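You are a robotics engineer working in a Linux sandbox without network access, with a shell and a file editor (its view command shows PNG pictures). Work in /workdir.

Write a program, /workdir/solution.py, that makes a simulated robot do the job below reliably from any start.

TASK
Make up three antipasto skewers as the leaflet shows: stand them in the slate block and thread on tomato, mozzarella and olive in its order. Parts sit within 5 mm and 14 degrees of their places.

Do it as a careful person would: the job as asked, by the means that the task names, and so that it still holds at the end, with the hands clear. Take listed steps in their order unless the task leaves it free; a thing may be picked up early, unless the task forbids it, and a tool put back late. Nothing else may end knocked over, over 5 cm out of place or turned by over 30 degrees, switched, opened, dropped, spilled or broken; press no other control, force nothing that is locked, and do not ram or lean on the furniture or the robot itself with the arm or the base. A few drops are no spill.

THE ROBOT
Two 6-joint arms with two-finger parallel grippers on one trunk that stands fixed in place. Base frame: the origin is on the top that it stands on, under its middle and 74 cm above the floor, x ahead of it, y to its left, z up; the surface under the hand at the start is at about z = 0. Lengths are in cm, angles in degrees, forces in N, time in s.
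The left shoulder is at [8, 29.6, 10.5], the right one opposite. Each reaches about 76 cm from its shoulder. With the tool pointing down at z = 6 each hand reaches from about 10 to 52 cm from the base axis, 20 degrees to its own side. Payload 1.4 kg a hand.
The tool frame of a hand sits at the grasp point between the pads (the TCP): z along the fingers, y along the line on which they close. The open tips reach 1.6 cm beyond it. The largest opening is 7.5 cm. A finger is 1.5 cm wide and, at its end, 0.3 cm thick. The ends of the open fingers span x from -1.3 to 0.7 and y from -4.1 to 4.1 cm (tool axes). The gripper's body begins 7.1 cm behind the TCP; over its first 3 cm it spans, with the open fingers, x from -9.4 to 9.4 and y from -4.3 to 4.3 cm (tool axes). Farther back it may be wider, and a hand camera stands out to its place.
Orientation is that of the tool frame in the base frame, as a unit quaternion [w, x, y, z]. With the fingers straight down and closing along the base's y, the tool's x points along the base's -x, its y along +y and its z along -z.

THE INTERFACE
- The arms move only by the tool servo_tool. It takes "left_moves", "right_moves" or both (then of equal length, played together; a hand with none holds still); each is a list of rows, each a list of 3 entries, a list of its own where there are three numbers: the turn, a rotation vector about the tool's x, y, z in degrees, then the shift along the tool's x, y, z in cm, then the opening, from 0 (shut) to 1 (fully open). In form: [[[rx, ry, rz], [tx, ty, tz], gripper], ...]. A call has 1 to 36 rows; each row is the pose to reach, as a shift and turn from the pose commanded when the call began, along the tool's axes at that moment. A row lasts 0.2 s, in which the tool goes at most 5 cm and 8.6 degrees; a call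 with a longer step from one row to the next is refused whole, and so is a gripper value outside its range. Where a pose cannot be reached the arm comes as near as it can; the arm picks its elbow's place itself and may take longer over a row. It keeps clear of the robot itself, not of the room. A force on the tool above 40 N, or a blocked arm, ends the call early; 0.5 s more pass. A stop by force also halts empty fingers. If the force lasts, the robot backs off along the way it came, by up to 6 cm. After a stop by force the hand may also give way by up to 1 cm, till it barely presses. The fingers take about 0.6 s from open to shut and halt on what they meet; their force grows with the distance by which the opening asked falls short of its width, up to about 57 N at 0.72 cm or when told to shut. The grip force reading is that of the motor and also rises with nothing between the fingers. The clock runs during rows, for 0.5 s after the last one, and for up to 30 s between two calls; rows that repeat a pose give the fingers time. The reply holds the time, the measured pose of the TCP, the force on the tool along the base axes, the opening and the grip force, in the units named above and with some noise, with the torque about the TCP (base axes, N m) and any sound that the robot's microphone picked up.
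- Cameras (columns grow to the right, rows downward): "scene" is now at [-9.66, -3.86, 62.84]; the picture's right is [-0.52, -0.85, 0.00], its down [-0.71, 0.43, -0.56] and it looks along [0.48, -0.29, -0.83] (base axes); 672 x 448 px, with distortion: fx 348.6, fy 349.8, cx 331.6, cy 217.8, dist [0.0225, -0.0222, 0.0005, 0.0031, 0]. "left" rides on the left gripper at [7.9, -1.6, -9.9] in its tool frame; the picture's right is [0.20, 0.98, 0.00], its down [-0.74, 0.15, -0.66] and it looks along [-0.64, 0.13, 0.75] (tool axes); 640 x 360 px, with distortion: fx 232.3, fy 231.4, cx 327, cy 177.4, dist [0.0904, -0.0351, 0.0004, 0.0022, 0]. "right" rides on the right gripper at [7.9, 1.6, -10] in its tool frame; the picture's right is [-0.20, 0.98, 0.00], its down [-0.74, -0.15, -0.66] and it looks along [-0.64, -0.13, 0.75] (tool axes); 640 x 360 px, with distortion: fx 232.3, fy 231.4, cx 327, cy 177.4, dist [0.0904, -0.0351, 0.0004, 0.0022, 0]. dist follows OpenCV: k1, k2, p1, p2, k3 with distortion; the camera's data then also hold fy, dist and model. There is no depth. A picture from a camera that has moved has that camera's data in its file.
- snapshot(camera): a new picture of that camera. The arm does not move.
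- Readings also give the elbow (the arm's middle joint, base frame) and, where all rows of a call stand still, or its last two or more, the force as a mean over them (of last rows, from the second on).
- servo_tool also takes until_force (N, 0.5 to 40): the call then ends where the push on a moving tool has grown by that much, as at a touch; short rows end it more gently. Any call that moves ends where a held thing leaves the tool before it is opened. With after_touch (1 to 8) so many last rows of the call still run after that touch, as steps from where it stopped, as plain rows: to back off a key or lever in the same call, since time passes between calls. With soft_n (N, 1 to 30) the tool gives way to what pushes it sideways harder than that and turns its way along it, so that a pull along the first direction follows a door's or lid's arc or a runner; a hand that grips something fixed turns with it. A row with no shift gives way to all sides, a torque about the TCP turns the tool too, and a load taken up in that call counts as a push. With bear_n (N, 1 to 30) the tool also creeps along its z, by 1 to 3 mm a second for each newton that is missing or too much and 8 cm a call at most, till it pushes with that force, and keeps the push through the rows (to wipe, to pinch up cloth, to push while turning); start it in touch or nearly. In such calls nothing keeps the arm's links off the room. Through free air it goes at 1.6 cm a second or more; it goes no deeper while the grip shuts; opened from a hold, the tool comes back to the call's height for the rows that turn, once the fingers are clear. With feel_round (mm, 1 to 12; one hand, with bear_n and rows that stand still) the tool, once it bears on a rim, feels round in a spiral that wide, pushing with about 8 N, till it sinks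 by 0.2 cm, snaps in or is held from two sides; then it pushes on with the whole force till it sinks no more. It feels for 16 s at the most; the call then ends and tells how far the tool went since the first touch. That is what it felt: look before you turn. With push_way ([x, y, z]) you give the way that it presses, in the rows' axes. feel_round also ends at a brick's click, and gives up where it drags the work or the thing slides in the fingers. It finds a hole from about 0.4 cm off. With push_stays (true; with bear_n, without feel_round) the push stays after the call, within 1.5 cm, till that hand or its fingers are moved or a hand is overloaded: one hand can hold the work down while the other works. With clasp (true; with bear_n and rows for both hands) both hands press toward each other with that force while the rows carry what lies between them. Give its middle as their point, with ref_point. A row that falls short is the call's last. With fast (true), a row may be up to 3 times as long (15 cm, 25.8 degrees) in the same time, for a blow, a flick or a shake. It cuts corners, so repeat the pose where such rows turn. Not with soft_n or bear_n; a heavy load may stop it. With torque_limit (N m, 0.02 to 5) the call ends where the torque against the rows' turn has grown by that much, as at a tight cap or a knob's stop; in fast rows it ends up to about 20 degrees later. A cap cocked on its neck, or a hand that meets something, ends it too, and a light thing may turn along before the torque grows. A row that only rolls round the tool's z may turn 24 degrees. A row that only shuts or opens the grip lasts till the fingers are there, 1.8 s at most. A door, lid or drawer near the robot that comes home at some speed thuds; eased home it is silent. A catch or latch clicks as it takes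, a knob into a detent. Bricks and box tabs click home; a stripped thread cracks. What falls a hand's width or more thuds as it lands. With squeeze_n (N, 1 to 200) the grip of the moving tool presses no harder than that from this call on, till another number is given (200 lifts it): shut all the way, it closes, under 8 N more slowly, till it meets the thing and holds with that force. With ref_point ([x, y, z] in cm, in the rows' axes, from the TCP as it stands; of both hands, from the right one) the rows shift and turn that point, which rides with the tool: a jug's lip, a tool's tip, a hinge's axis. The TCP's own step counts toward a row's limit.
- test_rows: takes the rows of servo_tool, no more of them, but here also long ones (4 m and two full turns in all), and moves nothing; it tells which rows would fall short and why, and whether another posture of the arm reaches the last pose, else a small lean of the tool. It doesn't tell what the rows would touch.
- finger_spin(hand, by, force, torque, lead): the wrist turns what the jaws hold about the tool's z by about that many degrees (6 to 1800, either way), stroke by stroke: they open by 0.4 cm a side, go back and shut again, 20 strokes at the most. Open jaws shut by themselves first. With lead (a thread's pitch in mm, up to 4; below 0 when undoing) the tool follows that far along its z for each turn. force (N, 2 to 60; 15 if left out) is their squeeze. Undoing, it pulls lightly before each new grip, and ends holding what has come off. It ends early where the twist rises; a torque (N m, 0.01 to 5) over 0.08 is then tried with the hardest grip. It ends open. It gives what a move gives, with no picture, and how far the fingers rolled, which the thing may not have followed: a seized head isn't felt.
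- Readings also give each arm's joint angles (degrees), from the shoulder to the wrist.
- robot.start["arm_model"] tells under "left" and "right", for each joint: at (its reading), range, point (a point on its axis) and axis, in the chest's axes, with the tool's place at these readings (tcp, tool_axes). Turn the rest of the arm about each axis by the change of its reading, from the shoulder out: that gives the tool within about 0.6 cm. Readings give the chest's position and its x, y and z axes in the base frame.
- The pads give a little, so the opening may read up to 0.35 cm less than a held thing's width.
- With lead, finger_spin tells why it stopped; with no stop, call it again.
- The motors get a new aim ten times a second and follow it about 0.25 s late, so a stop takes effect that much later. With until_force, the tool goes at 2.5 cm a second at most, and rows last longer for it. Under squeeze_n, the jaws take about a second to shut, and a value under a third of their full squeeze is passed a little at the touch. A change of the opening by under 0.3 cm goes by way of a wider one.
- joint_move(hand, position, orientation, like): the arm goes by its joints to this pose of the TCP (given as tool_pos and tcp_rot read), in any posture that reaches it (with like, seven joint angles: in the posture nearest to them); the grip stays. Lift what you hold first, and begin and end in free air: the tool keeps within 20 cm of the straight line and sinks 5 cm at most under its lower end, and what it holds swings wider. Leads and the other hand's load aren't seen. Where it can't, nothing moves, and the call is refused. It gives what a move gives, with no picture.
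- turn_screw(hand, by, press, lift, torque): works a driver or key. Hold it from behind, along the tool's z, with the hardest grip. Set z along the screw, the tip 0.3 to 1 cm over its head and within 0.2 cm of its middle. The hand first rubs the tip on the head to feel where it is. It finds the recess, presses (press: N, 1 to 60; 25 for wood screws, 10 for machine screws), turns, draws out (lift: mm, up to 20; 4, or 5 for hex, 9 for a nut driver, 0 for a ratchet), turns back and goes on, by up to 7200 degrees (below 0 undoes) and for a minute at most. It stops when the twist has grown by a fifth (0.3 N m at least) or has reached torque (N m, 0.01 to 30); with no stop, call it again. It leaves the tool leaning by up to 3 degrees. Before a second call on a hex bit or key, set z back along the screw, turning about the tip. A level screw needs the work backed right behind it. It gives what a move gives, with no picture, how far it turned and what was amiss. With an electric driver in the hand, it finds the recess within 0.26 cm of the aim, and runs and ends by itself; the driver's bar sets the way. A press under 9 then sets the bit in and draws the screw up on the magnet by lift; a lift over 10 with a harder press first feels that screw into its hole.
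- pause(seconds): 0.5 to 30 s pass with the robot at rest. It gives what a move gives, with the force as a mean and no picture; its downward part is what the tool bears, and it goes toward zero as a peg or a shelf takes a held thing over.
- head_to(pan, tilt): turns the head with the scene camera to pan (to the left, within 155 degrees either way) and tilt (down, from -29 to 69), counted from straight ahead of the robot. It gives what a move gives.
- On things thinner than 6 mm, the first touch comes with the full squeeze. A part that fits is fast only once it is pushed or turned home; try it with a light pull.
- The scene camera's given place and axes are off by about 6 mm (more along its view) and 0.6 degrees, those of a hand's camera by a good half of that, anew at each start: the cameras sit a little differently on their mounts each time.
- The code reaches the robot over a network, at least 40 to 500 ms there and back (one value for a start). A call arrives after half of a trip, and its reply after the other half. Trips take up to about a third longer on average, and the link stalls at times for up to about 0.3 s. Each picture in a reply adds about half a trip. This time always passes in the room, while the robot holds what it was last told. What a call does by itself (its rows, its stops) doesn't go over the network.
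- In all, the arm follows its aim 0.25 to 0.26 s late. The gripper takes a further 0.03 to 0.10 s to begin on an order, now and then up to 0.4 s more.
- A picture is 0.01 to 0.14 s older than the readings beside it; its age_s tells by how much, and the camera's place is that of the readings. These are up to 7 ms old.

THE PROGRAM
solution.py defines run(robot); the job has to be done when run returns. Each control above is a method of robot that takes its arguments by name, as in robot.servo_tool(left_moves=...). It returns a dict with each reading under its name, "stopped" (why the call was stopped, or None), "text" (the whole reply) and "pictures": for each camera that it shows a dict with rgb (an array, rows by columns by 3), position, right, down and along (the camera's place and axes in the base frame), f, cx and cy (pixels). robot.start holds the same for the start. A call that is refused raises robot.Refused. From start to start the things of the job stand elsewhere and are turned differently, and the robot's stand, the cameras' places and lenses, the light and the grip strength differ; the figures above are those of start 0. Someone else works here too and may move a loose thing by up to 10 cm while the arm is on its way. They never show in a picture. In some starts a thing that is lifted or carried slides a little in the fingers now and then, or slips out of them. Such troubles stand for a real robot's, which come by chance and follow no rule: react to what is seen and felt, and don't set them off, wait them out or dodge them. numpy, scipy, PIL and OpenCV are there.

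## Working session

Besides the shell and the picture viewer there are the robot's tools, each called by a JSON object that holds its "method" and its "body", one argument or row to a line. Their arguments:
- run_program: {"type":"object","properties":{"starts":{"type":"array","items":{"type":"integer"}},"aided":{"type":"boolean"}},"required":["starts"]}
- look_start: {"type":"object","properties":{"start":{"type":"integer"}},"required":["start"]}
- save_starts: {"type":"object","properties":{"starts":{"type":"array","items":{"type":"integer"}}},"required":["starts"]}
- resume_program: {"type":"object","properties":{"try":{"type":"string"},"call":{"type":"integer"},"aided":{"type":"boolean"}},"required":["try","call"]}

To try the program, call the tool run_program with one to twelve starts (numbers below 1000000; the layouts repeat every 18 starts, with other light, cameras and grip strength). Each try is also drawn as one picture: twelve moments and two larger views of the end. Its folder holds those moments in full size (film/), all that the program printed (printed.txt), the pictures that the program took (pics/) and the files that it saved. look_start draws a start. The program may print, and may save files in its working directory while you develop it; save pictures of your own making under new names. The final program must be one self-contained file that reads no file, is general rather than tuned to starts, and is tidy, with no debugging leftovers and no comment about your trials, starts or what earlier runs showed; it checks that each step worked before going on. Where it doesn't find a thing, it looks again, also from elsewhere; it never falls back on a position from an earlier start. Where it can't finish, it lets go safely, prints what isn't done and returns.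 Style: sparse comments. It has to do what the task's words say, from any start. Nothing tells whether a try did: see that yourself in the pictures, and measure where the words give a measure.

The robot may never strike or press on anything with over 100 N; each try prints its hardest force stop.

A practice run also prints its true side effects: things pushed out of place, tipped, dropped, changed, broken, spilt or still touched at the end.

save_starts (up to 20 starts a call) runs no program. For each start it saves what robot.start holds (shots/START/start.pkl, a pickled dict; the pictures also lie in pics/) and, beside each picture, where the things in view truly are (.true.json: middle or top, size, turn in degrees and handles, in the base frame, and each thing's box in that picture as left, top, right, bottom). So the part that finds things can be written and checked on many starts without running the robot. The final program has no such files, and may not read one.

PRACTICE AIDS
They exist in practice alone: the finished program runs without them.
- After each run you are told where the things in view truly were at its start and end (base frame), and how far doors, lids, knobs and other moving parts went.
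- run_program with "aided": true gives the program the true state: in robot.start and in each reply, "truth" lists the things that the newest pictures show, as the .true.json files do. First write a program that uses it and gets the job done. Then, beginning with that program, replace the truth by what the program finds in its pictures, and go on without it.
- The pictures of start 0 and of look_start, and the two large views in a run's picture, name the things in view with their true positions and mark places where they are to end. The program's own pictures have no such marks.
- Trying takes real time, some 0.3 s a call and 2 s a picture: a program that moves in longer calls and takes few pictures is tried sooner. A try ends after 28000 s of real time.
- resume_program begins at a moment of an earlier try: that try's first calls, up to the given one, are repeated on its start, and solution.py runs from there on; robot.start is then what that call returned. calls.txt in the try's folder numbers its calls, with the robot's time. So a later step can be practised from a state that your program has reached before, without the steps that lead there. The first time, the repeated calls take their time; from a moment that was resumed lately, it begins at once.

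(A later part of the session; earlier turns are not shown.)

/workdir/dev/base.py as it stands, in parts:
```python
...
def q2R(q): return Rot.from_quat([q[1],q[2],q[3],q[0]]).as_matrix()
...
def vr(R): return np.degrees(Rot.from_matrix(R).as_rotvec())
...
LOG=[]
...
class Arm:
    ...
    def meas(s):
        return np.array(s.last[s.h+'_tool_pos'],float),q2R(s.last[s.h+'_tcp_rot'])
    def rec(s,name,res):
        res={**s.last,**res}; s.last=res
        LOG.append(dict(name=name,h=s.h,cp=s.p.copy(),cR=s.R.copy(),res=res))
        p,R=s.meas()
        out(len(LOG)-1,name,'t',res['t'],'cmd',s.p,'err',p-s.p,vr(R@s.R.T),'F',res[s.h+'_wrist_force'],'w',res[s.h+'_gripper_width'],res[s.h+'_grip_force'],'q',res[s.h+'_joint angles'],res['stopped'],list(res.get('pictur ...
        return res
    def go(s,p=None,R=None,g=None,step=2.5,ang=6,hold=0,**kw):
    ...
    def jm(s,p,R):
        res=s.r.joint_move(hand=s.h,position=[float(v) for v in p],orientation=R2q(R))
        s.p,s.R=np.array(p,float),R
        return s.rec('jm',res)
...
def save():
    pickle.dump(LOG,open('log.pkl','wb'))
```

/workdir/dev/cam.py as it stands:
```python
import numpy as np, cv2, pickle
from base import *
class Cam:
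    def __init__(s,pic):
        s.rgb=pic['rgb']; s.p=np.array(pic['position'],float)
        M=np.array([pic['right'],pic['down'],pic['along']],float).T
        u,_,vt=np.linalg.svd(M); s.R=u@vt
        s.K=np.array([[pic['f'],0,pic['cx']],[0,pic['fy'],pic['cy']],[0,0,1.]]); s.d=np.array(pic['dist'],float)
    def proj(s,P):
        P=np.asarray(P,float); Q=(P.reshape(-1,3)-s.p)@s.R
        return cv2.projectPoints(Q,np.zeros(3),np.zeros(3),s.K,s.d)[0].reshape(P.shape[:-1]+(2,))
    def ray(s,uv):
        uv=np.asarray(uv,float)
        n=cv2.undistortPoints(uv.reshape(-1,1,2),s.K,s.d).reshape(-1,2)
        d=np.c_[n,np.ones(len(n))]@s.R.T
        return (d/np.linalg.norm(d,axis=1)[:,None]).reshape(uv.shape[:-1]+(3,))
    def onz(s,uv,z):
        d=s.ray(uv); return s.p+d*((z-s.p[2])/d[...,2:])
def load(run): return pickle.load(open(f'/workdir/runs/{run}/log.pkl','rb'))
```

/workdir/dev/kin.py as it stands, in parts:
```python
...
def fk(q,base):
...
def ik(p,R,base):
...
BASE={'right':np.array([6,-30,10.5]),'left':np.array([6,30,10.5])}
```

```bash
cd /workdir; cat > dev/p1_math.py <<'E'
"""Stands three skewers in the slate block and threads tomato, mozzarella and olive on them.

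The head camera maps the table. The hand camera, located by the slate's outline, guides every
grasp and insertion, since the arm's own readings are some millimetres and degrees off.
Lengths are in cm, angles in degrees.
"""
import copy
import itertools

import cv2
import numpy as np
from scipy import ndimage
from scipy.optimize import least_squares
from scipy.spatial.transform import Rotation

UP = np.array([0.0, 0.0, 1.0])
DOWN = np.diag([-1.0, 1.0, -1.0])


def norm(v):
    return np.linalg.norm(v, axis=-1)


def unit(v):
    v = np.asarray(v, float)
    return v / np.maximum(norm(v), 1e-9)[..., None]


def wrap(a, period=360.0):
    return (a + period / 2) % period - period / 2


def heading(v):
    return np.degrees(np.arctan2(v[..., 1], v[..., 0]))


def angle(a, b):
    return np.degrees(np.arccos(np.clip(np.sum(unit(a) * unit(b), -1), -1, 1)))


def about(axis, a):
    a = np.radians(np.asarray(a, float))
    M = np.zeros(a.shape + (3, 3))
    i, j = (axis + 1) % 3, (axis + 2) % 3
    M[..., axis, axis] = 1
    M[..., i, i] = M[..., j, j] = np.cos(a)
    M[..., j, i] = np.sin(a)
    M[..., i, j] = -np.sin(a)
    return M


def turn(v):
    return cv2.Rodrigues(np.radians(np.asarray(v, float)))[0]


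def turn_of(R):
    return np.degrees(Rotation.from_matrix(R).as_rotvec())


def swing(a, b):
    """The shortest rotation that takes direction a to direction b."""
    return turn(unit(np.cross(a, b)) * angle(a, b))


def attitude(yaw, pitch):
    """Fingers down, leaning by pitch toward the heading yaw, away from the hand camera."""
    return about(2, yaw) @ about(1, -np.asarray(pitch, float)) @ DOWN


def across(axis):
    a = unit(np.cross(axis, UP if abs(axis[2]) < 0.9 else [1.0, 0.0, 0.0]))
    return a, np.cross(axis, a)


def ring(centre, radius, n, axis=UP):
    """Points on a circle and their tangents."""
    a, b = across(axis)
    t = np.linspace(0, 2 * np.pi, n, endpoint=False)[:, None]
    return centre + radius * (np.cos(t) * a + np.sin(t) * b), np.cos(t) * b - np.sin(t) * a


def line(a, b, n):
    a, b = np.asarray(a, float), np.asarray(b, float)
    t = ((np.arange(n) + 0.5) / n)[:, None]
    return a + t * (b - a), np.tile(unit(b - a), (n, 1))


def joined(parts):
    return tuple(np.concatenate(p) for p in zip(*parts))


class Pose:
    def __init__(self, p, R):
        self.p, self.R = np.array(p, float), np.array(R, float)

    @staticmethod
    def flat(x, y, yaw):
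        return Pose([x, y, 0.0], about(2, yaw))

    def __call__(self, points):
        return np.asarray(points, float) @ self.R.T + self.p

    def __matmul__(self, other):
        return Pose(self(other.p), self.R @ other.R)

    def local(self, points):
        return (np.asarray(points, float) - self.p) @ self.R

    def inv(self):
        return Pose(-self.p @ self.R, self.R.T)

    def shifted(self, by):
        return Pose(self.p + by, self.R)

    def nudged(self, x):
        return Pose(self.p + x[:3], turn(x[3:6]) @ self.R)

    def plan(self):
        return np.array([self.p[0], self.p[1], heading(self.R[:, 0])])
E
cat > dev/p2_view.py <<'E'


# ---------------------------------------------------------------- pictures

class View:
    def __init__(self, pic):
        self.rgb = np.asarray(pic["rgb"], np.float32)
        self.smooth = cv2.GaussianBlur(self.rgb, (0, 0), 0.7)
        self.size = np.array(self.rgb.shape[1::-1])
        self.f = np.array([pic["f"], pic.get("fy", pic["f"])])
        self.centre = np.array([pic["cx"], pic["cy"]])
        self.dist = np.array(pic.get("dist", np.zeros(5)), float)
        u, _, vt = np.linalg.svd(np.array([pic["right"], pic["down"], pic["along"]], float).T)
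        self.pose = Pose(pic["position"], u @ vt)
        self.hidden = np.zeros(self.rgb.shape[:2], np.uint8)

    def at(self, pose):
        view = copy.copy(self)
        view.pose = pose
        return view

    def project(self, points):
        q = self.pose.local(points)
        z = np.maximum(q[..., 2], 0.05)
        x, y = q[..., 0] / z, q[..., 1] / z
        r2 = np.minimum(x * x + y * y, 2.6)
        k1, k2, p1, p2, k3 = self.dist
        g = 1 + r2 * (k1 + r2 * (k2 + r2 * k3))
        xc, yc = np.clip(x, -2, 2), np.clip(y, -2, 2)
        u = x * g + 2 * p1 * xc * yc + p2 * (r2 + 2 * xc * xc)
        v = y * g + p1 * (r2 + 2 * yc * yc) + 2 * p2 * xc * yc
        return np.stack([u, v], -1) * self.f + self.centre

    def ray(self, uv):
        uv = np.asarray(uv, float)
        n = cv2.undistortPoints(((uv - self.centre) / self.f).reshape(-1, 1, 2), np.eye(3), self.dist)
        d = np.c_[n.reshape(-1, 2), np.ones(len(n))] @ self.pose.R.T
        return unit(d).reshape(uv.shape[:-1] + (3,))

    def on_level(self, uv, z):
        d = self.ray(uv)
        return self.pose.p + d * (z - self.pose.p[2]) / np.minimum(d[..., 2:], -1e-3)

    def sample(self, uv, image=None):
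        image = self.smooth if image is None else image
        uv = np.asarray(uv, np.float32)
        flat = np.clip(uv.reshape(-1, 2), -9, 2000)
        pad = np.zeros((-len(flat) % 512, 2), np.float32)
        grid = np.concatenate([flat, pad]).reshape(-1, 512, 2)
        out = cv2.remap(image, grid, None, cv2.INTER_LINEAR, borderMode=cv2.BORDER_REPLICATE)
        return out.reshape((-1,) + image.shape[2:])[:len(flat)].reshape(uv.shape[:-1] + image.shape[2:])

    def shows(self, uv, border=3):
        inside = np.all((uv > border) & (uv < self.size - 1 - border), -1)
        return inside & (self.sample(uv, self.hidden) == 0)

    def hide(self, points, grow=0):
        points = np.asarray(points, float)
        points = points[self.pose.local(points)[:, 2] > 0.5]
        if len(points) < 2:
            return
        hull = cv2.convexHull(np.clip(self.project(points), -3000, 3000).round().astype(np.int32))
        cv2.fillConvexPoly(self.hidden, hull, 255)
        if grow:
            cv2.polylines(self.hidden, [hull], True, 255, 2 * grow + 1)

    def outline(self, points, tangents):
        uv = self.project(points)
        t = unit(self.project(points + 0.01 * tangents) - uv)
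        return uv, np.stack([t[:, 1], -t[:, 0]], -1)


def find_edges(view, uv, normal, reach):
    """Offset along each normal to the colour edge next to it, and that edge's strength."""
    t = np.arange(-reach - 1.0, reach + 1.01, 0.5)
    along = normal[:, ::-1] * [1, -1]
    spots = uv[:, None] + t[:, None] * normal[:, None]
    profile = sum(view.sample(spots + s * along[:, None]) for s in (-0.8, 0, 0.8)) / 3
    slope = norm(profile[:, 2:] - profile[:, :-2]) / (profile[:, 1:-1].mean((1, 2))[:, None] + 40)
    t = t[1:-1]
    peak = (slope[:, 1:-1] >= slope[:, :-2]) & (slope[:, 1:-1] >= slope[:, 2:])
    k = np.argmax(peak * slope[:, 1:-1] * np.exp(-0.5 * (t[1:-1] / reach) ** 2), 1) + 1
    rows = np.arange(len(uv))
    a, b, c = slope[rows, k - 1], slope[rows, k], slope[rows, k + 1]
    offset = t[k] + 0.25 * np.clip((a - c) / np.minimum(a - 2 * b + c, -1e-9), -1, 1)
    return offset, b * peak[rows, k - 1]


class Fit:
    """Moves the parameters x till outline(x), pixels and normals, lies on edges in the view."""

    def __init__(self, view, outline, x0, spread, reaches=(6, 4, 3, 2, 2), faint=0.03):
        x0, spread = np.array(x0, float), np.array(spread, float)
        x, n = x0.copy(), len(x0)
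        self.x, self.share, self.count, self.cov = x, 0.0, 0, np.diag(spread ** 2)
        for reach in reaches:
            uv, normal = outline(x)
            seen = view.shows(uv)
            if seen.sum() < 6:
                return
            J = np.stack([np.sum((outline(x + 1e-3 * e)[0] - uv) * normal, 1) / 1e-3
                          for e in np.eye(n)], 1)[seen]
            offset, strength = find_edges(view, uv[seen], normal[seen], reach)
            trust = np.clip(strength / faint - 0.6, 0, 1)
            step = np.zeros(n)
            for scale in np.geomspace(reach, max(reach / 6, 0.4), 5):
                w = trust / (1 + ((offset - J @ step) / scale) ** 2) ** 2 / 0.6 ** 2
                H = J.T @ (w[:, None] * J) + np.diag(spread ** -2)
                step = np.linalg.solve(H, J.T @ (w * offset) + (x0 - x) / spread ** 2)
            x += step
        self.seen = seen
        self.good = np.zeros(len(seen), bool)
        self.good[seen] = (np.abs(offset - J @ step) < 0.9) & (trust > 0.3)
        self.count = int(self.good.sum())
        self.share = self.count / seen.sum()
        self.cov = np.linalg.inv(H)


def best_shift(view, uv, normal, reach):
    """The shift and roll of an outline, up to reach pixels, that covers the most edges."""
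    best, middle = np.zeros(3), view.centre
    for span, step in ((reach, max(reach / 11, 1.5)), (reach / 8 + 1, 1.0)):
        blur = cv2.GaussianBlur(np.log(view.rgb + 12), (0, 0), 0.4 + 0.6 * step)
        chroma = 3 * (blur[..., 0] - blur[..., 1]), blur.mean(2)
        grad = [np.dstack([cv2.Sobel(c, cv2.CV_32F, 1, 0), cv2.Sobel(c, cv2.CV_32F, 0, 1)])
                for c in chroma]
        d = np.arange(-span, span + 0.01, step)
        shifts = best[:2] + np.stack(np.meshgrid(d, d), -1).reshape(-1, 2)
        top = -1
        for roll in best[2] + np.linspace(-1, 1, 7) * span / 7:
            R = about(2, roll)[:2, :2]
            spots, n = (uv - middle) @ R.T + middle + shifts[:, None], normal @ R.T
            edge = np.hypot(*(np.sum(view.sample(spots, g) * n, -1) for g in grad))
            score = np.sum(np.tanh(edge * (0.4 + 0.6 * step) / 2.5) * view.shows(spots), 1)
            if score.max() > top:
                top, found = score.max(), np.r_[shifts[score.argmax()], roll]
        best = found
    return best


def block_edges(size, eye, step=0.5):
    """Visible edges of a box that stands on the origin, seen from eye."""
    half = np.array(size[:2]) / 2
    corners = half * np.array([[1, 1], [-1, 1], [-1, -1], [1, -1]])
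    parts = []
    for a, b in zip(corners, np.roll(corners, -1, 0)):
        n = int(norm(b - a) / step)
        facing = np.dot(eye[:2] - a, unit(a + b)) / max(eye[2], 1.0)
        if not 0 < facing < 0.15:
            parts.append(line([*a, size[2]], [*b, size[2]], n))
        if facing > 0.15:
            parts.append(line([*a, 0], [*b, 0], n // 2))
    return joined(parts)


def box_corners(lo, hi):
    return np.array(list(itertools.product(*zip(lo, hi))), float)
E
cat > tmp/cal.py <<'E'
import sys; sys.path.insert(0,'dev')
from cam import load
from kin import *
exec(open('dev/p1_math.py').read()+open('dev/p2_view.py').read())
def hide_grip(v,tool,w):
    for s in (-1,1):
        P=[[x,s*(w/2+t),z] for z,xs,ts in((1.7,(-.8,1),(-.1,.4)),(-1,(-2.6,1.2),(-.1,.9)),(-5.2,(-6.5,1.3),(0,2.4)),(-7,(-8,1.3),(0,2.5))) for x in xs for t in ts]
        v.hide(tool(P),6)
    v.hide(tool(box_corners([-9,-5,-9],[1.5,5,-6.3])),6)
def model(S,eye,hr=0.77):
    e=S.local(eye)
    parts=[block_edges((23,8,2.7),e)]+[ring(np.array([x,0,2.7]),hr,16) for x in(-7.5,0,7.5)]
    P,T=block_edges((16,5,2.2),e-[23,0,0]); parts.append((P+[23,0,0],T))
    P,T=joined(parts); return S(P),T@S.R.T
def locate(res,h,S,corr=None,reach=40):
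    v=View(res['pictures'][h]); tool=Pose(res[h+'_tool_pos'],q2R(res[h+'_tcp_rot']))
    hide_grip(v,tool,res[h+'_gripper_width']); p0=v.pose
    P,T=model(S,v.pose.p)
    uv,n=v.outline(P,T); ok=v.shows(uv,-30)
    du,dv,ro=best_shift(v,uv[ok][::2],n[ok][::2],reach)
    p1=Pose(p0.p,p0.R@turn([np.degrees(dv/v.f[0]),-np.degrees(du/v.f[0]),-ro]))
    f=Fit(v,lambda x:v.at(p1.nudged(x)).outline(P,T),np.zeros(6),[1,1,1,4,4,4],(10,8,6,4,3))
    p1=p1.nudged(f.x); P,T=model(S,p1.p)
    f=Fit(v,lambda x:v.at(p1.nudged(x)).outline(P,T),np.zeros(6),[1,1,1,4,4,4],(3,2,2))
    return v,p0,p1.nudged(f.x),f,P,tool
if __name__=='__main__':
  for run,h,S in(('007_start0','right',Pose.flat(36.4,-27.2,-45)),('007_start18','right',Pose.flat(36.4,-27.2,-45)),('007_start6','left',Pose.flat(36.4,27.2,-135))):
    L=load(run); D=[]; ims=[]
    for i,e in enumerate(L):
        if e['name']!='snap': continue
        v,p0,p1,f,P,tool=locate(e['res'],h,S)
        q=ik(tool.p,tool.R,BASE[h])
        D.append(dict(i=i,q=q,tool=(tool.p,tool.R),c0=(p0.p,p0.R),c1=(p1.p,p1.R),share=f.share,n=f.count,cov=f.cov,qc=ik(e['cp'],e['cR'],BASE[h]),qprev=ik(L[i-2]['cp'],L[i-2]['cR'],BASE[h])))
        if run=='007_start0': print(i,q.round(0),p1.p-p0.p,turn_of(p1.R@p0.R.T),round(f.share,2),f.count,np.sqrt(np.diag(f.cov)))
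        im=v.rgb[:,:,::-1].astype(np.uint8).copy(); im[v.hidden>0]//=2
        for u,g in zip(v.at(p1).project(P),f.good): cv2.circle(im,tuple(int(round(a)) for a in u),1,(0,255,0) if g else (0,0,255),-1)
        ims.append(im)
    pickle.dump(D,open(f'tmp/{run}.pkl','wb')); print(run,[round(d['share'],2) for d in D])
    cv2.imwrite(f'tmp/{run}.png',np.vstack([np.hstack(ims[2*k:2*k+2]) for k in range(2)]))
E
time python3 tmp/cal.py
```

```text
4 [ 25.   6. 103.  67.   0. -28.] [-0.14  1.3   0.19] [-2.53 -1.41  0.45] 0.52 78 [0.13 0.1  0.13 0.32 0.47 0.12]
6 [  3.   1.  99.  72. -12.  57.] [-0.62 -0.67  0.35] [1.9  0.25 3.96] 0.99 147 [0.2  0.2  0.06 0.55 0.55 0.05]
8 [14.  7. 99. 75. -2. 20.] [ 0.6  -0.67  0.48] [1.92 1.12 3.35] 0.99 77 [0.54 0.28 0.48 0.78 1.87 0.45]
10 [-11.  -8. 102.  76.   7.  16.] [-0.05 -0.99 -0.07] [ 1.58 -1.68  3.82] 0.96 241 [0.09 0.08 0.12 0.19 0.26 0.07]
12 [ 3. 11. 89. 76.  8. 30.] [ 0.11 -0.81  0.05] [ 1.42 -0.74  3.23] 1.0 130 [0.35 0.4  0.07 1.01 0.88 0.06]
14 [-10.   4.  94.  80.  14. -43.] [ 0.8  -0.49 -0.49] [ 2.39 -2.1   3.45] 0.97 280 [0.05 0.05 0.05 0.11 0.13 0.06]
16 [  3. -17. 116.  68.  -6.  54.] [-0.64 -0.82  0.47] [ 1.74 -0.26  3.61] 0.84 80 [0.17 0.16 0.16 0.42 0.55 0.18]
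18 [-5.  2. 89. 80.  6. -6.] [ 0.34 -0.88 -0.21] [ 2.09 -1.51  3.82] 0.99 154 [0.13 0.12 0.12 0.21 0.32 0.15]
20 [-12. -11. 100.  79.  15. -53.] [ 0.92 -0.35 -0.3 ] [ 1.76 -2.09  3.82] 0.98 293 [0.06 0.06 0.07 0.11 0.14 0.08]
22 [-11. -13. 108.  69.   8. -36.] [ 0.71 -0.74 -0.2 ] [ 1.59 -1.57  3.98] 0.98 269 [0.06 0.06 0.07 0.11 0.15 0.09]
24 [ -1.  -3. 102.  66.  -6.  54.] [-0.54 -0.93  0.26] [ 1.4  -0.37  3.78] 0.96 190 [0.15 0.15 0.05 0.39 0.4  0.04]
26 [ 20.   7.  88.  78. -15.  51.] [-0.16 -0.84  0.33] [1.72 1.12 3.4 ] 0.95 163 [0.17 0.18 0.09 0.51 0.44 0.05]
28 [-10.   6.  96.  77.  -3.  50.] [-0.56 -0.63  0.31] [ 1.94 -0.94  3.4 ] 0.94 77 [0.2  0.19 0.1  0.5  0.58 0.1 ]
30 [ 14. -11. 113.  66.   1. -12.] [ 0.61 -0.6  -0.05] [ 1.78 -0.27  3.68] 0.98 270 [0.04 0.05 0.06 0.12 0.15 0.05]
32 [ 11.   9.  82.  83. -10.  29.] [-0.2  -0.81  0.15] [ 2.23 -0.1   3.77] 1.0 160 [0.22 0.23 0.1  0.52 0.55 0.06]
34 [-9.  9. 97. 69.  2. 41.] [-0.4  -0.94  0.2 ] [ 1.97 -1.08  3.76] 0.97 154 [0.15 0.15 0.07 0.42 0.49 0.04]
36 [ -6.  -0. 104.  64.  -1.   4.] [ 0.11 -0.97 -0.  ] [ 1.78 -0.9   3.65] 0.98 186 [0.06 0.08 0.1  0.17 0.23 0.1 ]
38 [16.  5. 88. 81. -5. 32.] [ 0.01 -0.78  0.15] [1.94 0.11 3.49] 0.98 124 [0.36 0.42 0.11 0.98 0.9  0.08]
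40 [ -8.  -4. 110.  70.  -0.  15.] [ 0.06 -0.92  0.07] [ 2.12 -0.96  3.67] 0.95 186 [0.07 0.06 0.1  0.15 0.25 0.09]
42 [ 10.  11.  80.  81.  11. -21.] [ 0.72 -0.53 -0.33] [ 2.1  -1.18  3.21] 0.98 169 [0.09 0.12 0.1  0.26 0.24 0.08]
44 [  9.  11. 100.  69.  -7.  10.] [ 0.04 -0.95 -0.2 ] [ 3.27 -0.72  3.57] 0.98 90 [0.13 0.15 0.1  0.44 0.45 0.14]
46 [ 21.  -0. 107.  64.  -5. -11.] [-0.94  0.81 -1.1 ] [-1.61 -5.09  1.51] 0.44 118 [0.07 0.07 0.11 0.23 0.3  0.07]
50 [ 6.  2. 91. 74.  1. -4.] [ 0.44 -0.8  -0.1 ] [ 1.89 -0.72  4.07] 0.97 224 [0.08 0.07 0.08 0.17 0.22 0.05]
53 [ 6.  2. 91. 75.  1. -4.] [ 0.43 -0.86 -0.07] [ 1.8  -0.67  3.73] 0.99 213 [0.08 0.08 0.09 0.18 0.23 0.05]
56 [ 6.  3. 91. 75.  1. -4.] [ 0.44 -0.89 -0.12] [ 1.97 -0.68  3.75] 0.99 205 [0.08 0.07 0.08 0.17 0.22 0.05]
59 [ 6.  2. 91. 74.  1. -4.] [ 0.4  -0.84 -0.05] [ 1.74 -0.7   3.79] 0.98 215 [0.08 0.08 0.09 0.17 0.23 0.05]
62 [ 6.  2. 92. 74.  1. -4.] [ 0.44 -0.87 -0.08] [ 1.85 -0.65  3.85] 0.98 204 [0.08 0.08 0.08 0.17 0.22 0.05]
65 [ 6.  2. 91. 75.  1. -4.] [ 0.41 -0.81 -0.1 ] [ 1.79 -0.73  3.79] 0.99 223 [0.08 0.08 0.09 0.18 0.22 0.05]
68 [ 5.  2. 91. 75.  1. -4.] [ 0.44 -0.85 -0.09] [ 1.93 -0.64  3.97] 0.99 209 [0.08 0.08 0.08 0.17 0.22 0.05]
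71 [ 6.  2. 91. 74.  1. -4.] [ 0.42 -0.78 -0.07] [ 1.75 -0.66  3.78] 0.99 220 [0.08 0.08 0.09 0.17 0.22 0.05]
74 [ 5.  2. 91. 74.  2. -4.] [1.9  3.71 2.62] [-5.25  7.5   4.06] 0.55 84 [0.57 0.52 0.69 1.17 1.29 0.26]
77 [ 6.  2. 91. 74.  0. -4.] [ 0.4  -0.78 -0.05] [ 1.74 -0.65  3.83] 0.99 219 [0.08 0.08 0.09 0.17 0.23 0.05]
80 [ 6.  2. 91. 74.  1. -4.] [ 0.39 -0.8  -0.06] [ 1.88 -0.7   3.86] 0.97 211 [0.08 0.08 0.09 0.17 0.22 0.05]
83 [ 5.  2. 91. 74.  1. -5.] [ 0.41 -0.82 -0.08] [ 1.86 -0.7   3.94] 0.98 216 [0.08 0.08 0.09 0.17 0.22 0.05]
007_start0 [np.float64(0.52), np.float64(0.99), np.float64(0.99), np.float64(0.96), np.float64(1.0), np.float64(0.97), np.float64(0.84), np.float64(0.99), np.float64(0.98), np.float64(0.98), np.float64(0.96), np.float64(0.95), np.float64(0.94), np.float64(0.98), np.float64(1.0), np.float64(0.97), np.float64(0.98), np.float64(0.98), np.float64(0.95), np.float64(0.98), np.float64(0.98), np.float64(0.44), np.float64(0.97), np.float64(0.99), np.float64(0.99), np.float64(0.98), np.float64(0.98), np.float64(0.99), np.float64(0.99), np.float64(0.99), np.float64(0.55), np.float64(0.99), np.float64(0.97), np.float64(0.98)]
007_start18 [np.float64(0.5), np.float64(0.9), np.float64(0.85), np.float64(0.93), np.float64(0.93), np.float64(0.92), np.float64(0.74), np.float64(0.96), np.float64(0.93), np.float64(0.92), np.float64(0.92), np.float64(0.88), np.float64(0.93), np.float64(0.88), np.float64(0.92), np.float64(0.9), np.float64(0.99), np.float64(0.89), np.float64(0.91), np.float64(0.51), np.float64(0.81), np.float64(0.89), np.float64(0.93), np.float64(0.94), np.float64(0.93), np.float64(0.92), np.float64(0.91), np.float64(0.93), np.float64(0.95), np.float64(0.97), np.float64(0.94), np.float64(0.94), np.float64(0.98), np.float64(0.94)]
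007_start6 [np.float64(0.98), np.float64(0.98), np.float64(1.0), np.float64(0.99), np.float64(1.0), np.float64(1.0), np.float64(1.0), np.float64(0.99), np.float64(0.97), np.float64(0.96), np.float64(1.0), np.float64(0.96), np.float64(0.99), np.float64(0.99), np.float64(0.98), np.float64(1.0), np.float64(0.99), np.float64(0.99), np.float64(1.0), np.float64(1.0), np.float64(0.99), np.float64(0.98), np.float64(0.94), np.float64(0.99), np.float64(0.96), np.float64(0.98), np.float64(0.98), np.float64(0.98), np.float64(0.97), np.float64(0.94), np.float64(0.93), np.float64(0.98), np.float64(0.98), np.float64(0.96)]
real	0m14.028s
user	0m13.572s
sys	0m0.447s
```

View /workdir/tmp/007_start6.png

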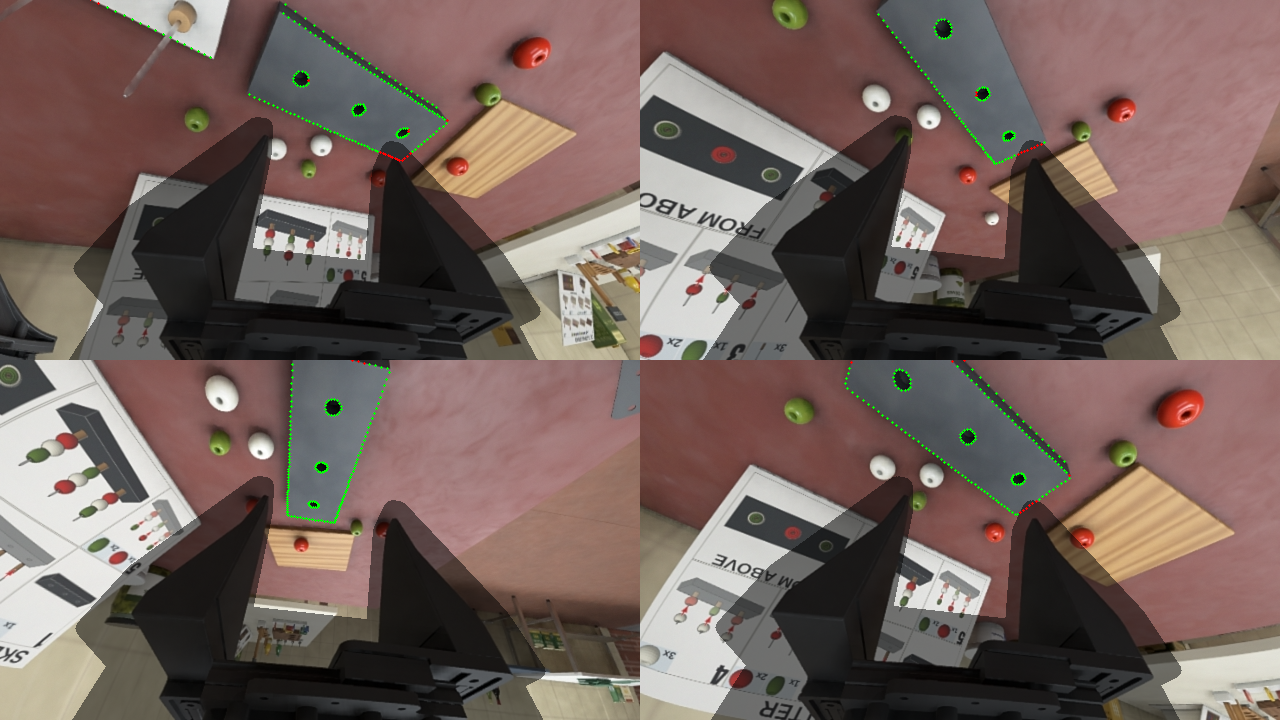

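```bash
cd /workdir; cat > tmp/fitm.py <<'E'
import sys; sys.path.insert(0,'dev'); sys.path.insert(0,'tmp')
from cal import *
def torq(q):
    a=np.radians(q); s2=np.sin(a[1]); s4=np.sin(a[1]+a[2]-np.radians(13.76)); s5=np.sin(a[1]+a[2]+a[3])
    return s2,s4,s5
for run,h in(('007_start0','right'),('007_start18','right'),('007_start6','left')):
    D=[d for d in pickle.load(open(f'tmp/{run}.pkl','rb')) if d['share']>.8]
    def pred(x,d,mode):
        q=d['q']+x[:6]
        s2,s4,s5=torq(d['q'])
        if mode>=1: q=q+np.array([0,x[12]*(s2+.5*s5),x[13]*s5,x[14]*s5,0,0])
        if mode>=2: q=q+x[15:21]*np.tanh((d['qc']-d['qprev'])/.3)
        T=Pose(*fk(q,BASE[h])); T0=Pose(*fk(d['q'],BASE[h])); E=T0.inv()@Pose(*d['c0'])
        return T@E.nudged(x[6:12])
    for mode in (0,1,2):
        def res(x,raw=False):
            r=[];rr=[]
            for d in D:
                c=pred(x,d,mode); e=np.r_[c.p-d['c1'][0],turn_of(c.R@d['c1'][1].T)]
                Lw=np.linalg.cholesky(np.linalg.inv(d['cov']*.3+np.diag([.02]*3+[.05]*3)**2)).T
                r.append(Lw@e)
                pt=Pose(*d['c1']).local(d['tool'][0]); rr.append(np.r_[c(pt)-d['tool'][0],e[3:]])
            if raw: return np.array(rr)
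            return np.r_[np.concatenate(r),x/np.r_[[3]*6,[.3]*3,[.4]*3,[2]*3,[.5]*6]]
        s=least_squares(res,np.zeros(21)); 
        print(run,mode,'chi',np.sqrt(np.mean(s.fun**2)).round(2),s.x[:6],s.x[6:12],s.x[12:],'\n    rms at tcp',res(s.x,True).std(0))
L=load('007_start0')[-96:]
for j in range(6):
    E=L[16*j:16*j+16]
    qc=np.array([ik(e['cp'],e['cR'],BASE['right'])[j] for e in E]); qm=np.array([ik(np.array(e['res']['right_tool_pos']),q2R(e['res']['right_tcp_rot']),BASE['right'])[j] for e in E])
    print(j,qm-qc[-1])
print(qc-qc[-1])
E
python3 tmp/fitm.py
```

```text
007_start0 0 chi 1.67 [-0.88 -0.04  0.61 -0.78  2.74 -4.23] [-0.35 -0.01 -0.14  0.08 -0.44 -0.05] [0. 0. 0. 0. 0. 0. 0. 0. 0.] 
    rms at tcp [0.07 0.07 0.07 0.28 0.28 0.15]
007_start0 1 chi 1.63 [-0.85 -0.13  0.7  -0.9   2.73 -4.19] [-0.37 -0.03 -0.13  0.06 -0.41 -0.05] [ 0.27 -0.48  0.82  0.    0.    0.    0.    0.    0.  ] 
    rms at tcp [0.07 0.07 0.07 0.28 0.29 0.15]
007_start0 2 chi 1.09 [-0.87 -0.14  0.5  -0.68  2.72 -4.19] [-0.35 -0.04 -0.03  0.03 -0.47 -0.06] [ 0.34 -0.43  0.72 -0.15 -0.05 -0.04 -0.01 -0.11 -0.04] 
    rms at tcp [0.06 0.07 0.06 0.24 0.3  0.08]
007_start18 0 chi 1.78 [-0.83  0.21  0.29 -0.64  2.68 -4.63] [-0.18 -0.13 -0.15 -0.08 -0.05 -0.02] [0. 0. 0. 0. 0. 0. 0. 0. 0.] 
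    rms at tcp [0.08 0.1  0.08 0.42 0.42 0.15]
007_start18 1 chi 1.76 [-0.79  0.12  0.37 -0.72  2.64 -4.59] [-0.2  -0.15 -0.16 -0.12 -0.02 -0.01] [ 0.42 -0.19  0.31  0.    0.    0.    0.    0.    0.  ] 
    rms at tcp [0.09 0.1  0.08 0.42 0.42 0.15]
007_start18 2 chi 1.34 [-0.85  0.21  0.13 -0.47  2.67 -4.67] [-0.17 -0.12 -0.08 -0.11 -0.12  0.  ] [ 0.34 -0.15  0.13 -0.15 -0.01 -0.03 -0.02 -0.11 -0.03] 
    rms at tcp [0.08 0.1  0.08 0.38 0.43 0.1 ]
007_start6 0 chi 1.78 [-0.44 -0.2   0.76  0.16  0.85 -1.33] [ 0.03 -0.2  -0.36  0.28  0.2  -0.  ] [0. 0. 0. 0. 0. 0. 0. 0. 0.] 
    rms at tcp [0.1  0.11 0.13 0.4  0.19 0.18]
007_start6 1 chi 1.75 [-0.43 -0.06  0.33  0.38  0.81 -1.33] [ 0.08 -0.2  -0.21  0.25  0.16  0.01] [-0.28 -0.23  0.85  0.    0.    0.    0.    0.    0.  ] 
    rms at tcp [0.1  0.1  0.13 0.4  0.18 0.18]
007_start6 2 chi 1.39 [-0.5   0.01  0.26  0.38  0.84 -1.35] [ 0.1  -0.16 -0.23  0.29  0.18 -0.01] [-0.29 -0.14  0.78 -0.17 -0.03 -0.02  0.01 -0.09 -0.04] 
    rms at tcp [0.09 0.09 0.13 0.39 0.19 0.12]
0 [-0.09 -0.04  0.28  0.53  0.54  0.86  0.89  1.15  1.08  1.1   0.94  0.88  0.82  0.53  0.24  0.01]
1 [-0.06 -0.08 -0.09  0.48  0.47  0.85  0.87  1.26  1.25  1.27  1.27  1.27  1.08  1.16  1.06  0.9 ]
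2 [0.12 0.08 0.44 0.97 0.97 1.07 1.21 1.23 1.12 1.22 1.14 1.2  1.17 0.96 0.62 0.55]
3 [-0.17  0.04  0.06  0.09  0.61  0.63  0.65  1.18  1.14  1.16  1.04  1.04  1.04  1.04  0.72  0.71]
4 [0.14 0.12 0.36 0.36 0.71 0.69 1.17 1.06 1.06 0.94 0.93 0.94 0.95 0.72 0.7  0.71]
5 [-0.03 -0.01 -0.03  0.71  0.71  0.67  1.02  0.92  0.92  1.    0.9   0.9   0.9   0.76  0.65  0.46]
[0.2 0.4 0.6 0.8 1.  1.2 1.4 1.6 1.4 1.2 1.  0.8 0.6 0.4 0.2 0. ]
```

```bash
cd /workdir; cat > dev/e4.py <<'E'
def run(robot):
    LOG.append(dict(name='start',res=robot.start))
    h='right' if robot.start['head pan, tilt'][0]<0 else 'left'
    a=Arm(robot,h); B=BASE[h]; rng=np.random.default_rng(1)
    def play(qs):
        rows=[]
        for q in qs:
            p,R=fk(q,B); rows.append([list(map(float,vr(a.R.T@R))),list(map(float,a.R.T@(p-a.p))),1.0])
        res=robot.servo_tool(**{h+'_moves':rows}); a.p,a.R=p,R; a.rec('play',res)
        return ik(*a.meas(),B)-q, a.meas()[0]-p
    try:
        p,R=fk([ik(a.p,a.R,B)[0],0,90,75,0,0],B); a.go(p,R)
        q0=np.array([5,4,90,74,0,10.])
        a.jm(*fk(q0,B))
        d=np.array([1,1,1,-1,1,1.])
        V={'one':[-1.5,-1.5,0],'ramp':[-2,-2,-1.5,-1,-.5,0],'slow':[-2,-2,-1.6,-1.2,-.9,-.6,-.4,-.2,-.1,0],'big':[-3,-3,-2,-1,0,0],
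           'dith':[1.6,1.6,-1.4,-1.4,1.2,1.2,-1,-1,.85,.85,-.7,-.7,.55,.55,-.4,-.4,0],
           'dith1':[2.4,-2.2,2,-1.8,1.6,-1.4,1.2,-1,.8,-.6,.4,0]}
        for n,v in V.items():
            E=[];P=[];Z=[]
            for k in range(10):
                q=q0+rng.uniform(-.5,.5,6)
                e,p=play([q+d*s for s in v]); E.append(e); P.append(p)
                pp,R=fk(q,B); z=[]
                for dz in (.6,1.2,1.8):
                    e2,p2=play([ik(pp-[0,0,dz-t],R,B) for t in (.4,.2,0)]); z.append(p2-p)
                Z.append(z)
            Z=np.array(Z)
            print(n,'q',np.mean(E,0),np.std(E,0),'p',np.mean(P,0),np.std(P,0),'\n     descent drift xy',Z.mean(0)[:,:2].ravel(),'sd',Z.std(0)[:,:2].ravel())
    finally:
        save()
E
(cat dev/base.py; grep -v '^from base' dev/kin.py; cat dev/e4.py) > solution.py
```

```text
(no output)
```

{"method": "run_program", "body": {
  "starts": [0,6]
}}

```text
start 0: the program crashed; ended at 175 s after 123 calls; force stops 0; side effects: none; picture: runs/008_start0/film.png
truly, at the start (base frame, cm): cherry tomato middle [10.0, -1.1, 1.3], turned -43.0 degrees; mozzarella ball middle [40.8, -20.7, 1.3], turned 137.0 degrees; pitted olive middle [32.0, -12.2, 1.4], turned 120.0 degrees; buffet skewer middle [52.7, -43.5, 7.3], turned -45.0 degrees; pitted olive middle [19.8, -23.2, 1.4], turned 9.0 degrees; mozzarella ball middle [4.8, -14.0, 1.3], turned -89.0 degrees; cherry tomato middle [25.7, -35.1, 1.3], turned 53.0 degrees; buffet skewer middle [56.6, -47.4, 7.3], turned -45.0 degrees; cherry tomato middle [25.4, 5.4, 1.3], turned 105.0 degrees; mozzarella ball middle [33.2, -2.8, 1.3], turned -59.0 degrees; pitted olive middle [9.6, -16.0, 1.4], turned -54.0 degrees; slate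 block middle [36.4, -27.2, 1.4], turned -45.0 degrees; mozzarella tub middle [38.0, 30.9, 3.8], turned -54.0 degrees; green olives jar middle [27.9, 42.1, 8.0], turned -38.0 degrees; leaflet middle [59.9, -15.3, 13.3], turned -49.0 degrees; beech board middle [21.2, -8.5, 0.6], turned -45.0 degrees
truly, at the end (base frame, cm): cherry tomato middle [10.0, -1.1, 1.3], turned -43.0 degrees; mozzarella ball middle [40.8, -20.7, 1.3], turned 137.0 degrees; pitted olive middle [32.0, -12.2, 1.4], turned 120.0 degrees; pitted olive middle [19.8, -23.2, 1.4], turned 9.0 degrees; mozzarella ball middle [4.8, -14.0, 1.3], turned -89.0 degrees; cherry tomato middle [25.7, -35.1, 1.3], turned 53.0 degrees; buffet skewer middle [56.6, -47.4, 7.3], turned -45.0 degrees; cherry tomato middle [25.4, 5.4, 1.3], turned 105.0 degrees; mozzarella ball middle [33.2, -2.8, 1.3], turned -59.0 degrees; pitted olive middle [9.6, -16.0, 1.4], turned -54.0 degrees; mozzarella tub middle [38.0, 30.9, 3.8], turned -54.0 degrees; slate block middle [36.4, -27.2, 1.4], turned -45.0 degrees; green olives jar middle [27.9, 42.1, 8.0], turned -38.0 degrees; beech board middle [21.2, -8.5, 0.6], turned -45.0 degrees; leaflet middle [59.9, -15.3, 13.3], turned -49.0 degrees
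one q [-0.24 -0.63 -0.49  0.43 -0.45 -0.24] [0.14 0.19 0.22 0.18 0.08 0.16] p [-0.06 -0.28  0.5 ] [0.07 0.08 0.11] 
     descent drift xy [-0.08  0.07 -0.06  0.08 -0.03  0.09] sd [0.04 0.06 0.06 0.06 0.04 0.08]
ramp q [-0.17 -0.51 -0.18  0.32 -0.46 -0.35] [0.09 0.18 0.18 0.13 0.11 0.16] p [-0.11 -0.26  0.31] [0.04 0.04 0.08] 
     descent drift xy [0.03 0.04 0.06 0.05 0.04 0.05] sd [0.04 0.03 0.05 0.03 0.05 0.04]
slow q [-0.06 -0.52 -0.05  0.16 -0.51 -0.22] [0.1  0.15 0.23 0.17 0.13 0.14] p [-0.09 -0.21  0.26] [0.04 0.05 0.09] 
     descent drift xy [0.02 0.03 0.03 0.04 0.04 0.07] sd [0.04 0.05 0.05 0.07 0.05 0.06]
Traceback (most recent call last):
  File "solution.py", line 95, in run
    e,p=play([q+d*s for s in v]); E.append(e); P.append(p)
        ~~~~^^^^^^^^^^^^^^^^^^^^
  File "solution.py", line 81, in play
    res=robot.servo_tool(**{h+'_moves':rows}); a.p,a.R=p,R; a.rec('play',res)
Refused: row 1 steps farther than a row can; nothing moved

start 6: the program crashed; ended at 176 s after 123 calls; force stops 0; side effects: none; picture: runs/008_start6/film.png
truly, at the start (base frame, cm): buffet skewer middle [24.0, 14.8, 7.3], turned -135.0 degrees; cherry tomato middle [52.1, 41.6, 2.5], turned -104.0 degrees; mozzarella ball middle [65.7, 38.3, 1.3], turned -56.0 degrees; pitted olive middle [45.6, 18.7, 1.4], turned -101.0 degrees; buffet skewer middle [20.2, 11.0, 7.3], turned -135.0 degrees; pitted olive middle [33.3, 9.1, 1.4], turned -138.0 degrees; mozzarella ball middle [40.3, 15.6, 1.3], turned 73.0 degrees; cherry tomato middle [52.2, 29.4, 1.3], turned 115.0 degrees; buffet skewer middle [16.3, 7.1, 7.3], turned -135.0 degrees; cherry tomato middle [36.2, 46.1, 1.3], turned 53.0 degrees; mozzarella ball middle [41.6, 21.7, 1.3], turned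 60.0 degrees; pitted olive middle [40.1, 42.9, 1.4], turned 82.0 degrees; balsamic bottle middle [25.4, -42.4, 11.8], turned -132.0 degrees; leaflet middle [60.6, 5.9, 13.3], turned -130.0 degrees; beech board middle [54.4, 47.2, 0.6], turned -126.0 degrees; slate block middle [36.4, 27.2, 1.4], turned -135.0 degrees
truly, at the end (base frame, cm): buffet skewer middle [24.0, 14.8, 7.3], turned -135.0 degrees; cherry tomato middle [52.1, 41.6, 2.5], turned -104.0 degrees; mozzarella ball middle [65.7, 38.3, 1.3], turned -56.0 degrees; pitted olive middle [45.6, 18.7, 1.4], turned -101.0 degrees; buffet skewer middle [20.2, 11.0, 7.3], turned -135.0 degrees; pitted olive middle [33.3, 9.1, 1.4], turned -138.0 degrees; mozzarella ball middle [40.3, 15.6, 1.3], turned 73.0 degrees; cherry tomato middle [52.2, 29.4, 1.3], turned 115.0 degrees; buffet skewer middle [16.3, 7.1, 7.3], turned -135.0 degrees; cherry tomato middle [36.2, 46.1, 1.3], turned 53.0 degrees; mozzarella ball middle [41.6, 21.7, 1.3], turned 60.0 degrees; pitted olive middle [40.1, 42.9, 1.4], turned 82.0 degrees; slate block middle [36.4, 27.2, 1.4], turned -135.0 degrees; balsamic bottle middle [25.4, -42.4, 11.8], turned -132.0 degrees; beech board middle [54.4, 47.2, 0.6], turned -126.0 degrees; leaflet middle [60.6, 5.9, 13.3], turned -130.0 degrees
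one q [-0.26 -0.56 -0.25  0.17 -0.48 -0.21] [0.2  0.22 0.23 0.19 0.16 0.19] p [-0.02 -0.29  0.37] [0.1  0.12 0.11] 
     descent drift xy [-0.05  0.03 -0.03  0.05 -0.02  0.03] sd [0.08 0.05 0.09 0.06 0.1  0.09]
ramp q [-0.21 -0.54 -0.18  0.25 -0.61 -0.3 ] [0.07 0.12 0.22 0.16 0.12 0.14] p [-0.08 -0.32  0.33] [0.04 0.05 0.06] 
     descent drift xy [0.02 0.03 0.05 0.05 0.06 0.07] sd [0.05 0.05 0.04 0.04 0.04 0.05]
slow q [-0.08 -0.47 -0.1   0.19 -0.7  -0.25] [0.11 0.13 0.15 0.11 0.13 0.19] p [-0.07 -0.27  0.26] [0.05 0.06 0.06] 
     descent drift xy [0.02 0.05 0.05 0.05 0.06 0.04] sd [0.04 0.05 0.06 0.06 0.04 0.04]
Traceback (most recent call last):
  File "solution.py", line 95, in run
    e,p=play([q+d*s for s in v]); E.append(e); P.append(p)
        ~~~~^^^^^^^^^^^^^^^^^^^^
  File "solution.py", line 81, in play
    res=robot.servo_tool(**{h+'_moves':rows}); a.p,a.R=p,R; a.rec('play',res)
Refused: row 1 steps farther than a row can; nothing moved
```

```bash
cd /workdir; cat > tmp/col.py <<'E'
import sys,json,glob; sys.path.insert(0,'dev'); sys.path.insert(0,'tmp')
from cal import *
def things(s):
    T={}
    for c in ('scene','left','right'):
        for t in json.load(open(f'shots/{s}/pics/000_{c}.true.json'))['things']: T[(t['name'],tuple(t['centre']))]=t
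    return list(T.values())
def feat(c): l=np.log(np.array(c)+8); return np.array([l[0]-l[1],l[1]-l[2],l.max()])
if __name__=='__main__':
  S={}
  for s in sorted(map(int,os.listdir('shots'))):
    d=pickle.load(open(f'shots/{s}/start.pkl','rb')); v=View(d['pictures']['scene'])
    br=v.smooth.min(2); w=np.median(v.smooth[br>np.percentile(br,97.5)],0); W=feat(w)
    S.setdefault('W',[]).append(W)
    for t in json.load(open(f'shots/{s}/pics/000_scene.true.json'))['things']:
        if 'box' not in t: continue
        b=t['box']; n=t['name']
        if n in('cherry tomato','mozzarella ball','pitted olive'):
            p=v.smooth[b[1]+3:b[3]-2,b[0]+3:b[2]-2].reshape(-1,3)
            if len(p): S.setdefault(n,[]).append(feat(np.median(p,0))-W)
        if n in('slate block','beech board'):
            P=Pose.flat(*t['centre'][:2],t['yaw'])(np.random.uniform(-1,1,(200,3))*[6,2.5,0]+[-2,0,t['size'][2]])
            S.setdefault(n,[]).append(feat(np.median(v.sample(v.project(P)),0))-W)
        if n=='slate block':
            for k in range(6):
                P=Pose.flat(*t['centre'][:2],t['yaw'])(np.random.uniform(-1,1,(50,3))*[3,3,0]+[(k//2-1)*12,(-1)**k*10,0])
                S.setdefault('table',[]).append(feat(np.median(v.sample(v.project(P)),0))-W)
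  for n,a in S.items(): print(n,len(a),*np.percentile(a,[1,10,50,90,99],axis=0).T)
  # dims
  for run,h,Sl in(('007_start0','right',Pose.flat(36.4,-27.2,-45)),('007_start18','right',Pose.flat(36.4,-27.2,-45)),('007_start6','left',Pose.flat(36.4,27.2,-135))):
    L=load(run); H=0;g=0
    for d in pickle.load(open(f'tmp/{run}.pkl','rb'))[:22]:
        if d['share']<.85: continue
        r=L[d['i']]['res']; v=View(r['pictures'][h]); hide_grip(v,Pose(*d['tool']),7.5); p1=Pose(*d['c1']); e=Sl.local(p1.p)
        A=block_edges((23,8,2.7),e); B=block_edges((16,5,2.2),e-[23,0,0])
        def ol(x):
            parts=[(A[0]*(1+x[6:9]/[23,8,2.7]),A[1])]+[ring(np.array([k,0,2.7+x[8]]),.77+x[9],16) for k in(-7.5,0,7.5)]
            parts.append((B[0]*(1+x[10:13]/[16,5,2.2])+[23+x[13],0,0],B[1]))
            P,T=joined(parts); return v.at(p1.nudged(x)).outline(Sl(P),T@Sl.R.T)
        f=Fit(v,ol,np.zeros(14),[1,1,1,4,4,4]+[.5]*8,(3,2,2)); I=np.linalg.inv(f.cov[6:,6:]); H=H+I-np.eye(8)*3.9; g=g+I@f.x[6:]
    print(run,np.array([23,8,2.7,.77,16,5,2.2,23])+np.linalg.solve(H,g),np.sqrt(np.diag(np.linalg.inv(H))))
E
python3 tmp/col.py; python3 - <<'E'
import sys; sys.path.insert(0,'/workdir/tmp'); sys.path.insert(0,'/workdir/dev')
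from col import *
ims=[]
for s in (0,5,13,7):
    d=pickle.load(open(f'shots/{s}/start.pkl','rb')); v=View(d['pictures']['scene']); t=[t for t in things(s) if t['name']=='leaflet'][0]
    P=Pose.flat(*t['centre'][:2],t['yaw']); im=v.rgb[:,:,::-1].astype(np.uint8).copy()
    for pts,c in (([[-21,-9.65,0],[21,-9.65,0],[21,2.7,26.5],[-21,2.7,26.5]],(0,255,0)),([[-21,-9.65,0],[21,-9.65,0],[21,9.65,0],[-21,9.65,0]],(255,0,0))):
        cv2.polylines(im,[v.project(P(pts)).round().astype(np.int32)],True,c,1)
    for z in range(0,50,5): cv2.polylines(im,[v.project(ring(np.array([0,0,z]),2 if z else 6,20)[0]).round().astype(np.int32)],True,(0,255,255),1)
    for y in (-30,30):
        for z in (0,7,14): cv2.polylines(im,[v.project(ring(np.array([6,y,z]),4.5,20)[0]).round().astype(np.int32)],True,(0,255,255),1)
    ims.append(im)
cv2.imwrite('tmp/a.png',np.vstack([np.hstack(ims[:2]),np.hstack(ims[2:])]))
E
```

```text
W 23 [-0.03 -0.01  0.    0.05  0.11] [-0.03 -0.02  0.02  0.07  0.08] [5.26 5.31 5.47 5.56 5.57]
cherry tomato 69 [0.89 0.98 1.05 1.12 1.18] [0.13 0.17 0.26 0.35 0.42] [-0.35 -0.3  -0.23 -0.14 -0.09]
mozzarella ball 69 [-0.01 -0.    0.01  0.02  0.04] [-0.01  0.01  0.04  0.06  0.06] [-0.17 -0.13 -0.04  0.    0.06]
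pitted olive 67 [-0.17 -0.15 -0.12 -0.1  -0.08] [0.57 0.69 0.77 0.88 0.91] [-0.93 -0.8  -0.64 -0.51 -0.4 ]
slate block 23 [-0.09 -0.05 -0.03 -0.02 -0.01] [-0.09 -0.08 -0.04 -0.02 -0.  ] [-1.08 -1.02 -0.95 -0.8  -0.78]
table 138 [0.01 0.31 0.37 0.43 0.48] [-0.03  0.    0.04  0.08  0.11] [-0.8  -0.72 -0.58 -0.5  -0.04]
beech board 22 [0.17 0.22 0.24 0.25 0.28] [0.25 0.3  0.34 0.36 0.4 ] [-0.27 -0.25 -0.17 -0.13 -0.12]
007_start0 [23.    8.    2.67  0.72 16.11  5.05  2.18 23.01] [0.02 0.01 0.01 0.   0.05 0.01 0.01 0.04]
007_start18 [23.    8.01  2.63  0.7  16.15  5.09  2.16 22.99] [0.02 0.01 0.01 0.   0.05 0.01 0.01 0.04]
007_start6 [22.99  8.    2.67  0.71 16.01  5.02  2.18 22.98] [0.02 0.01 0.02 0.   0.6  0.02 0.02 0.3 ]
```

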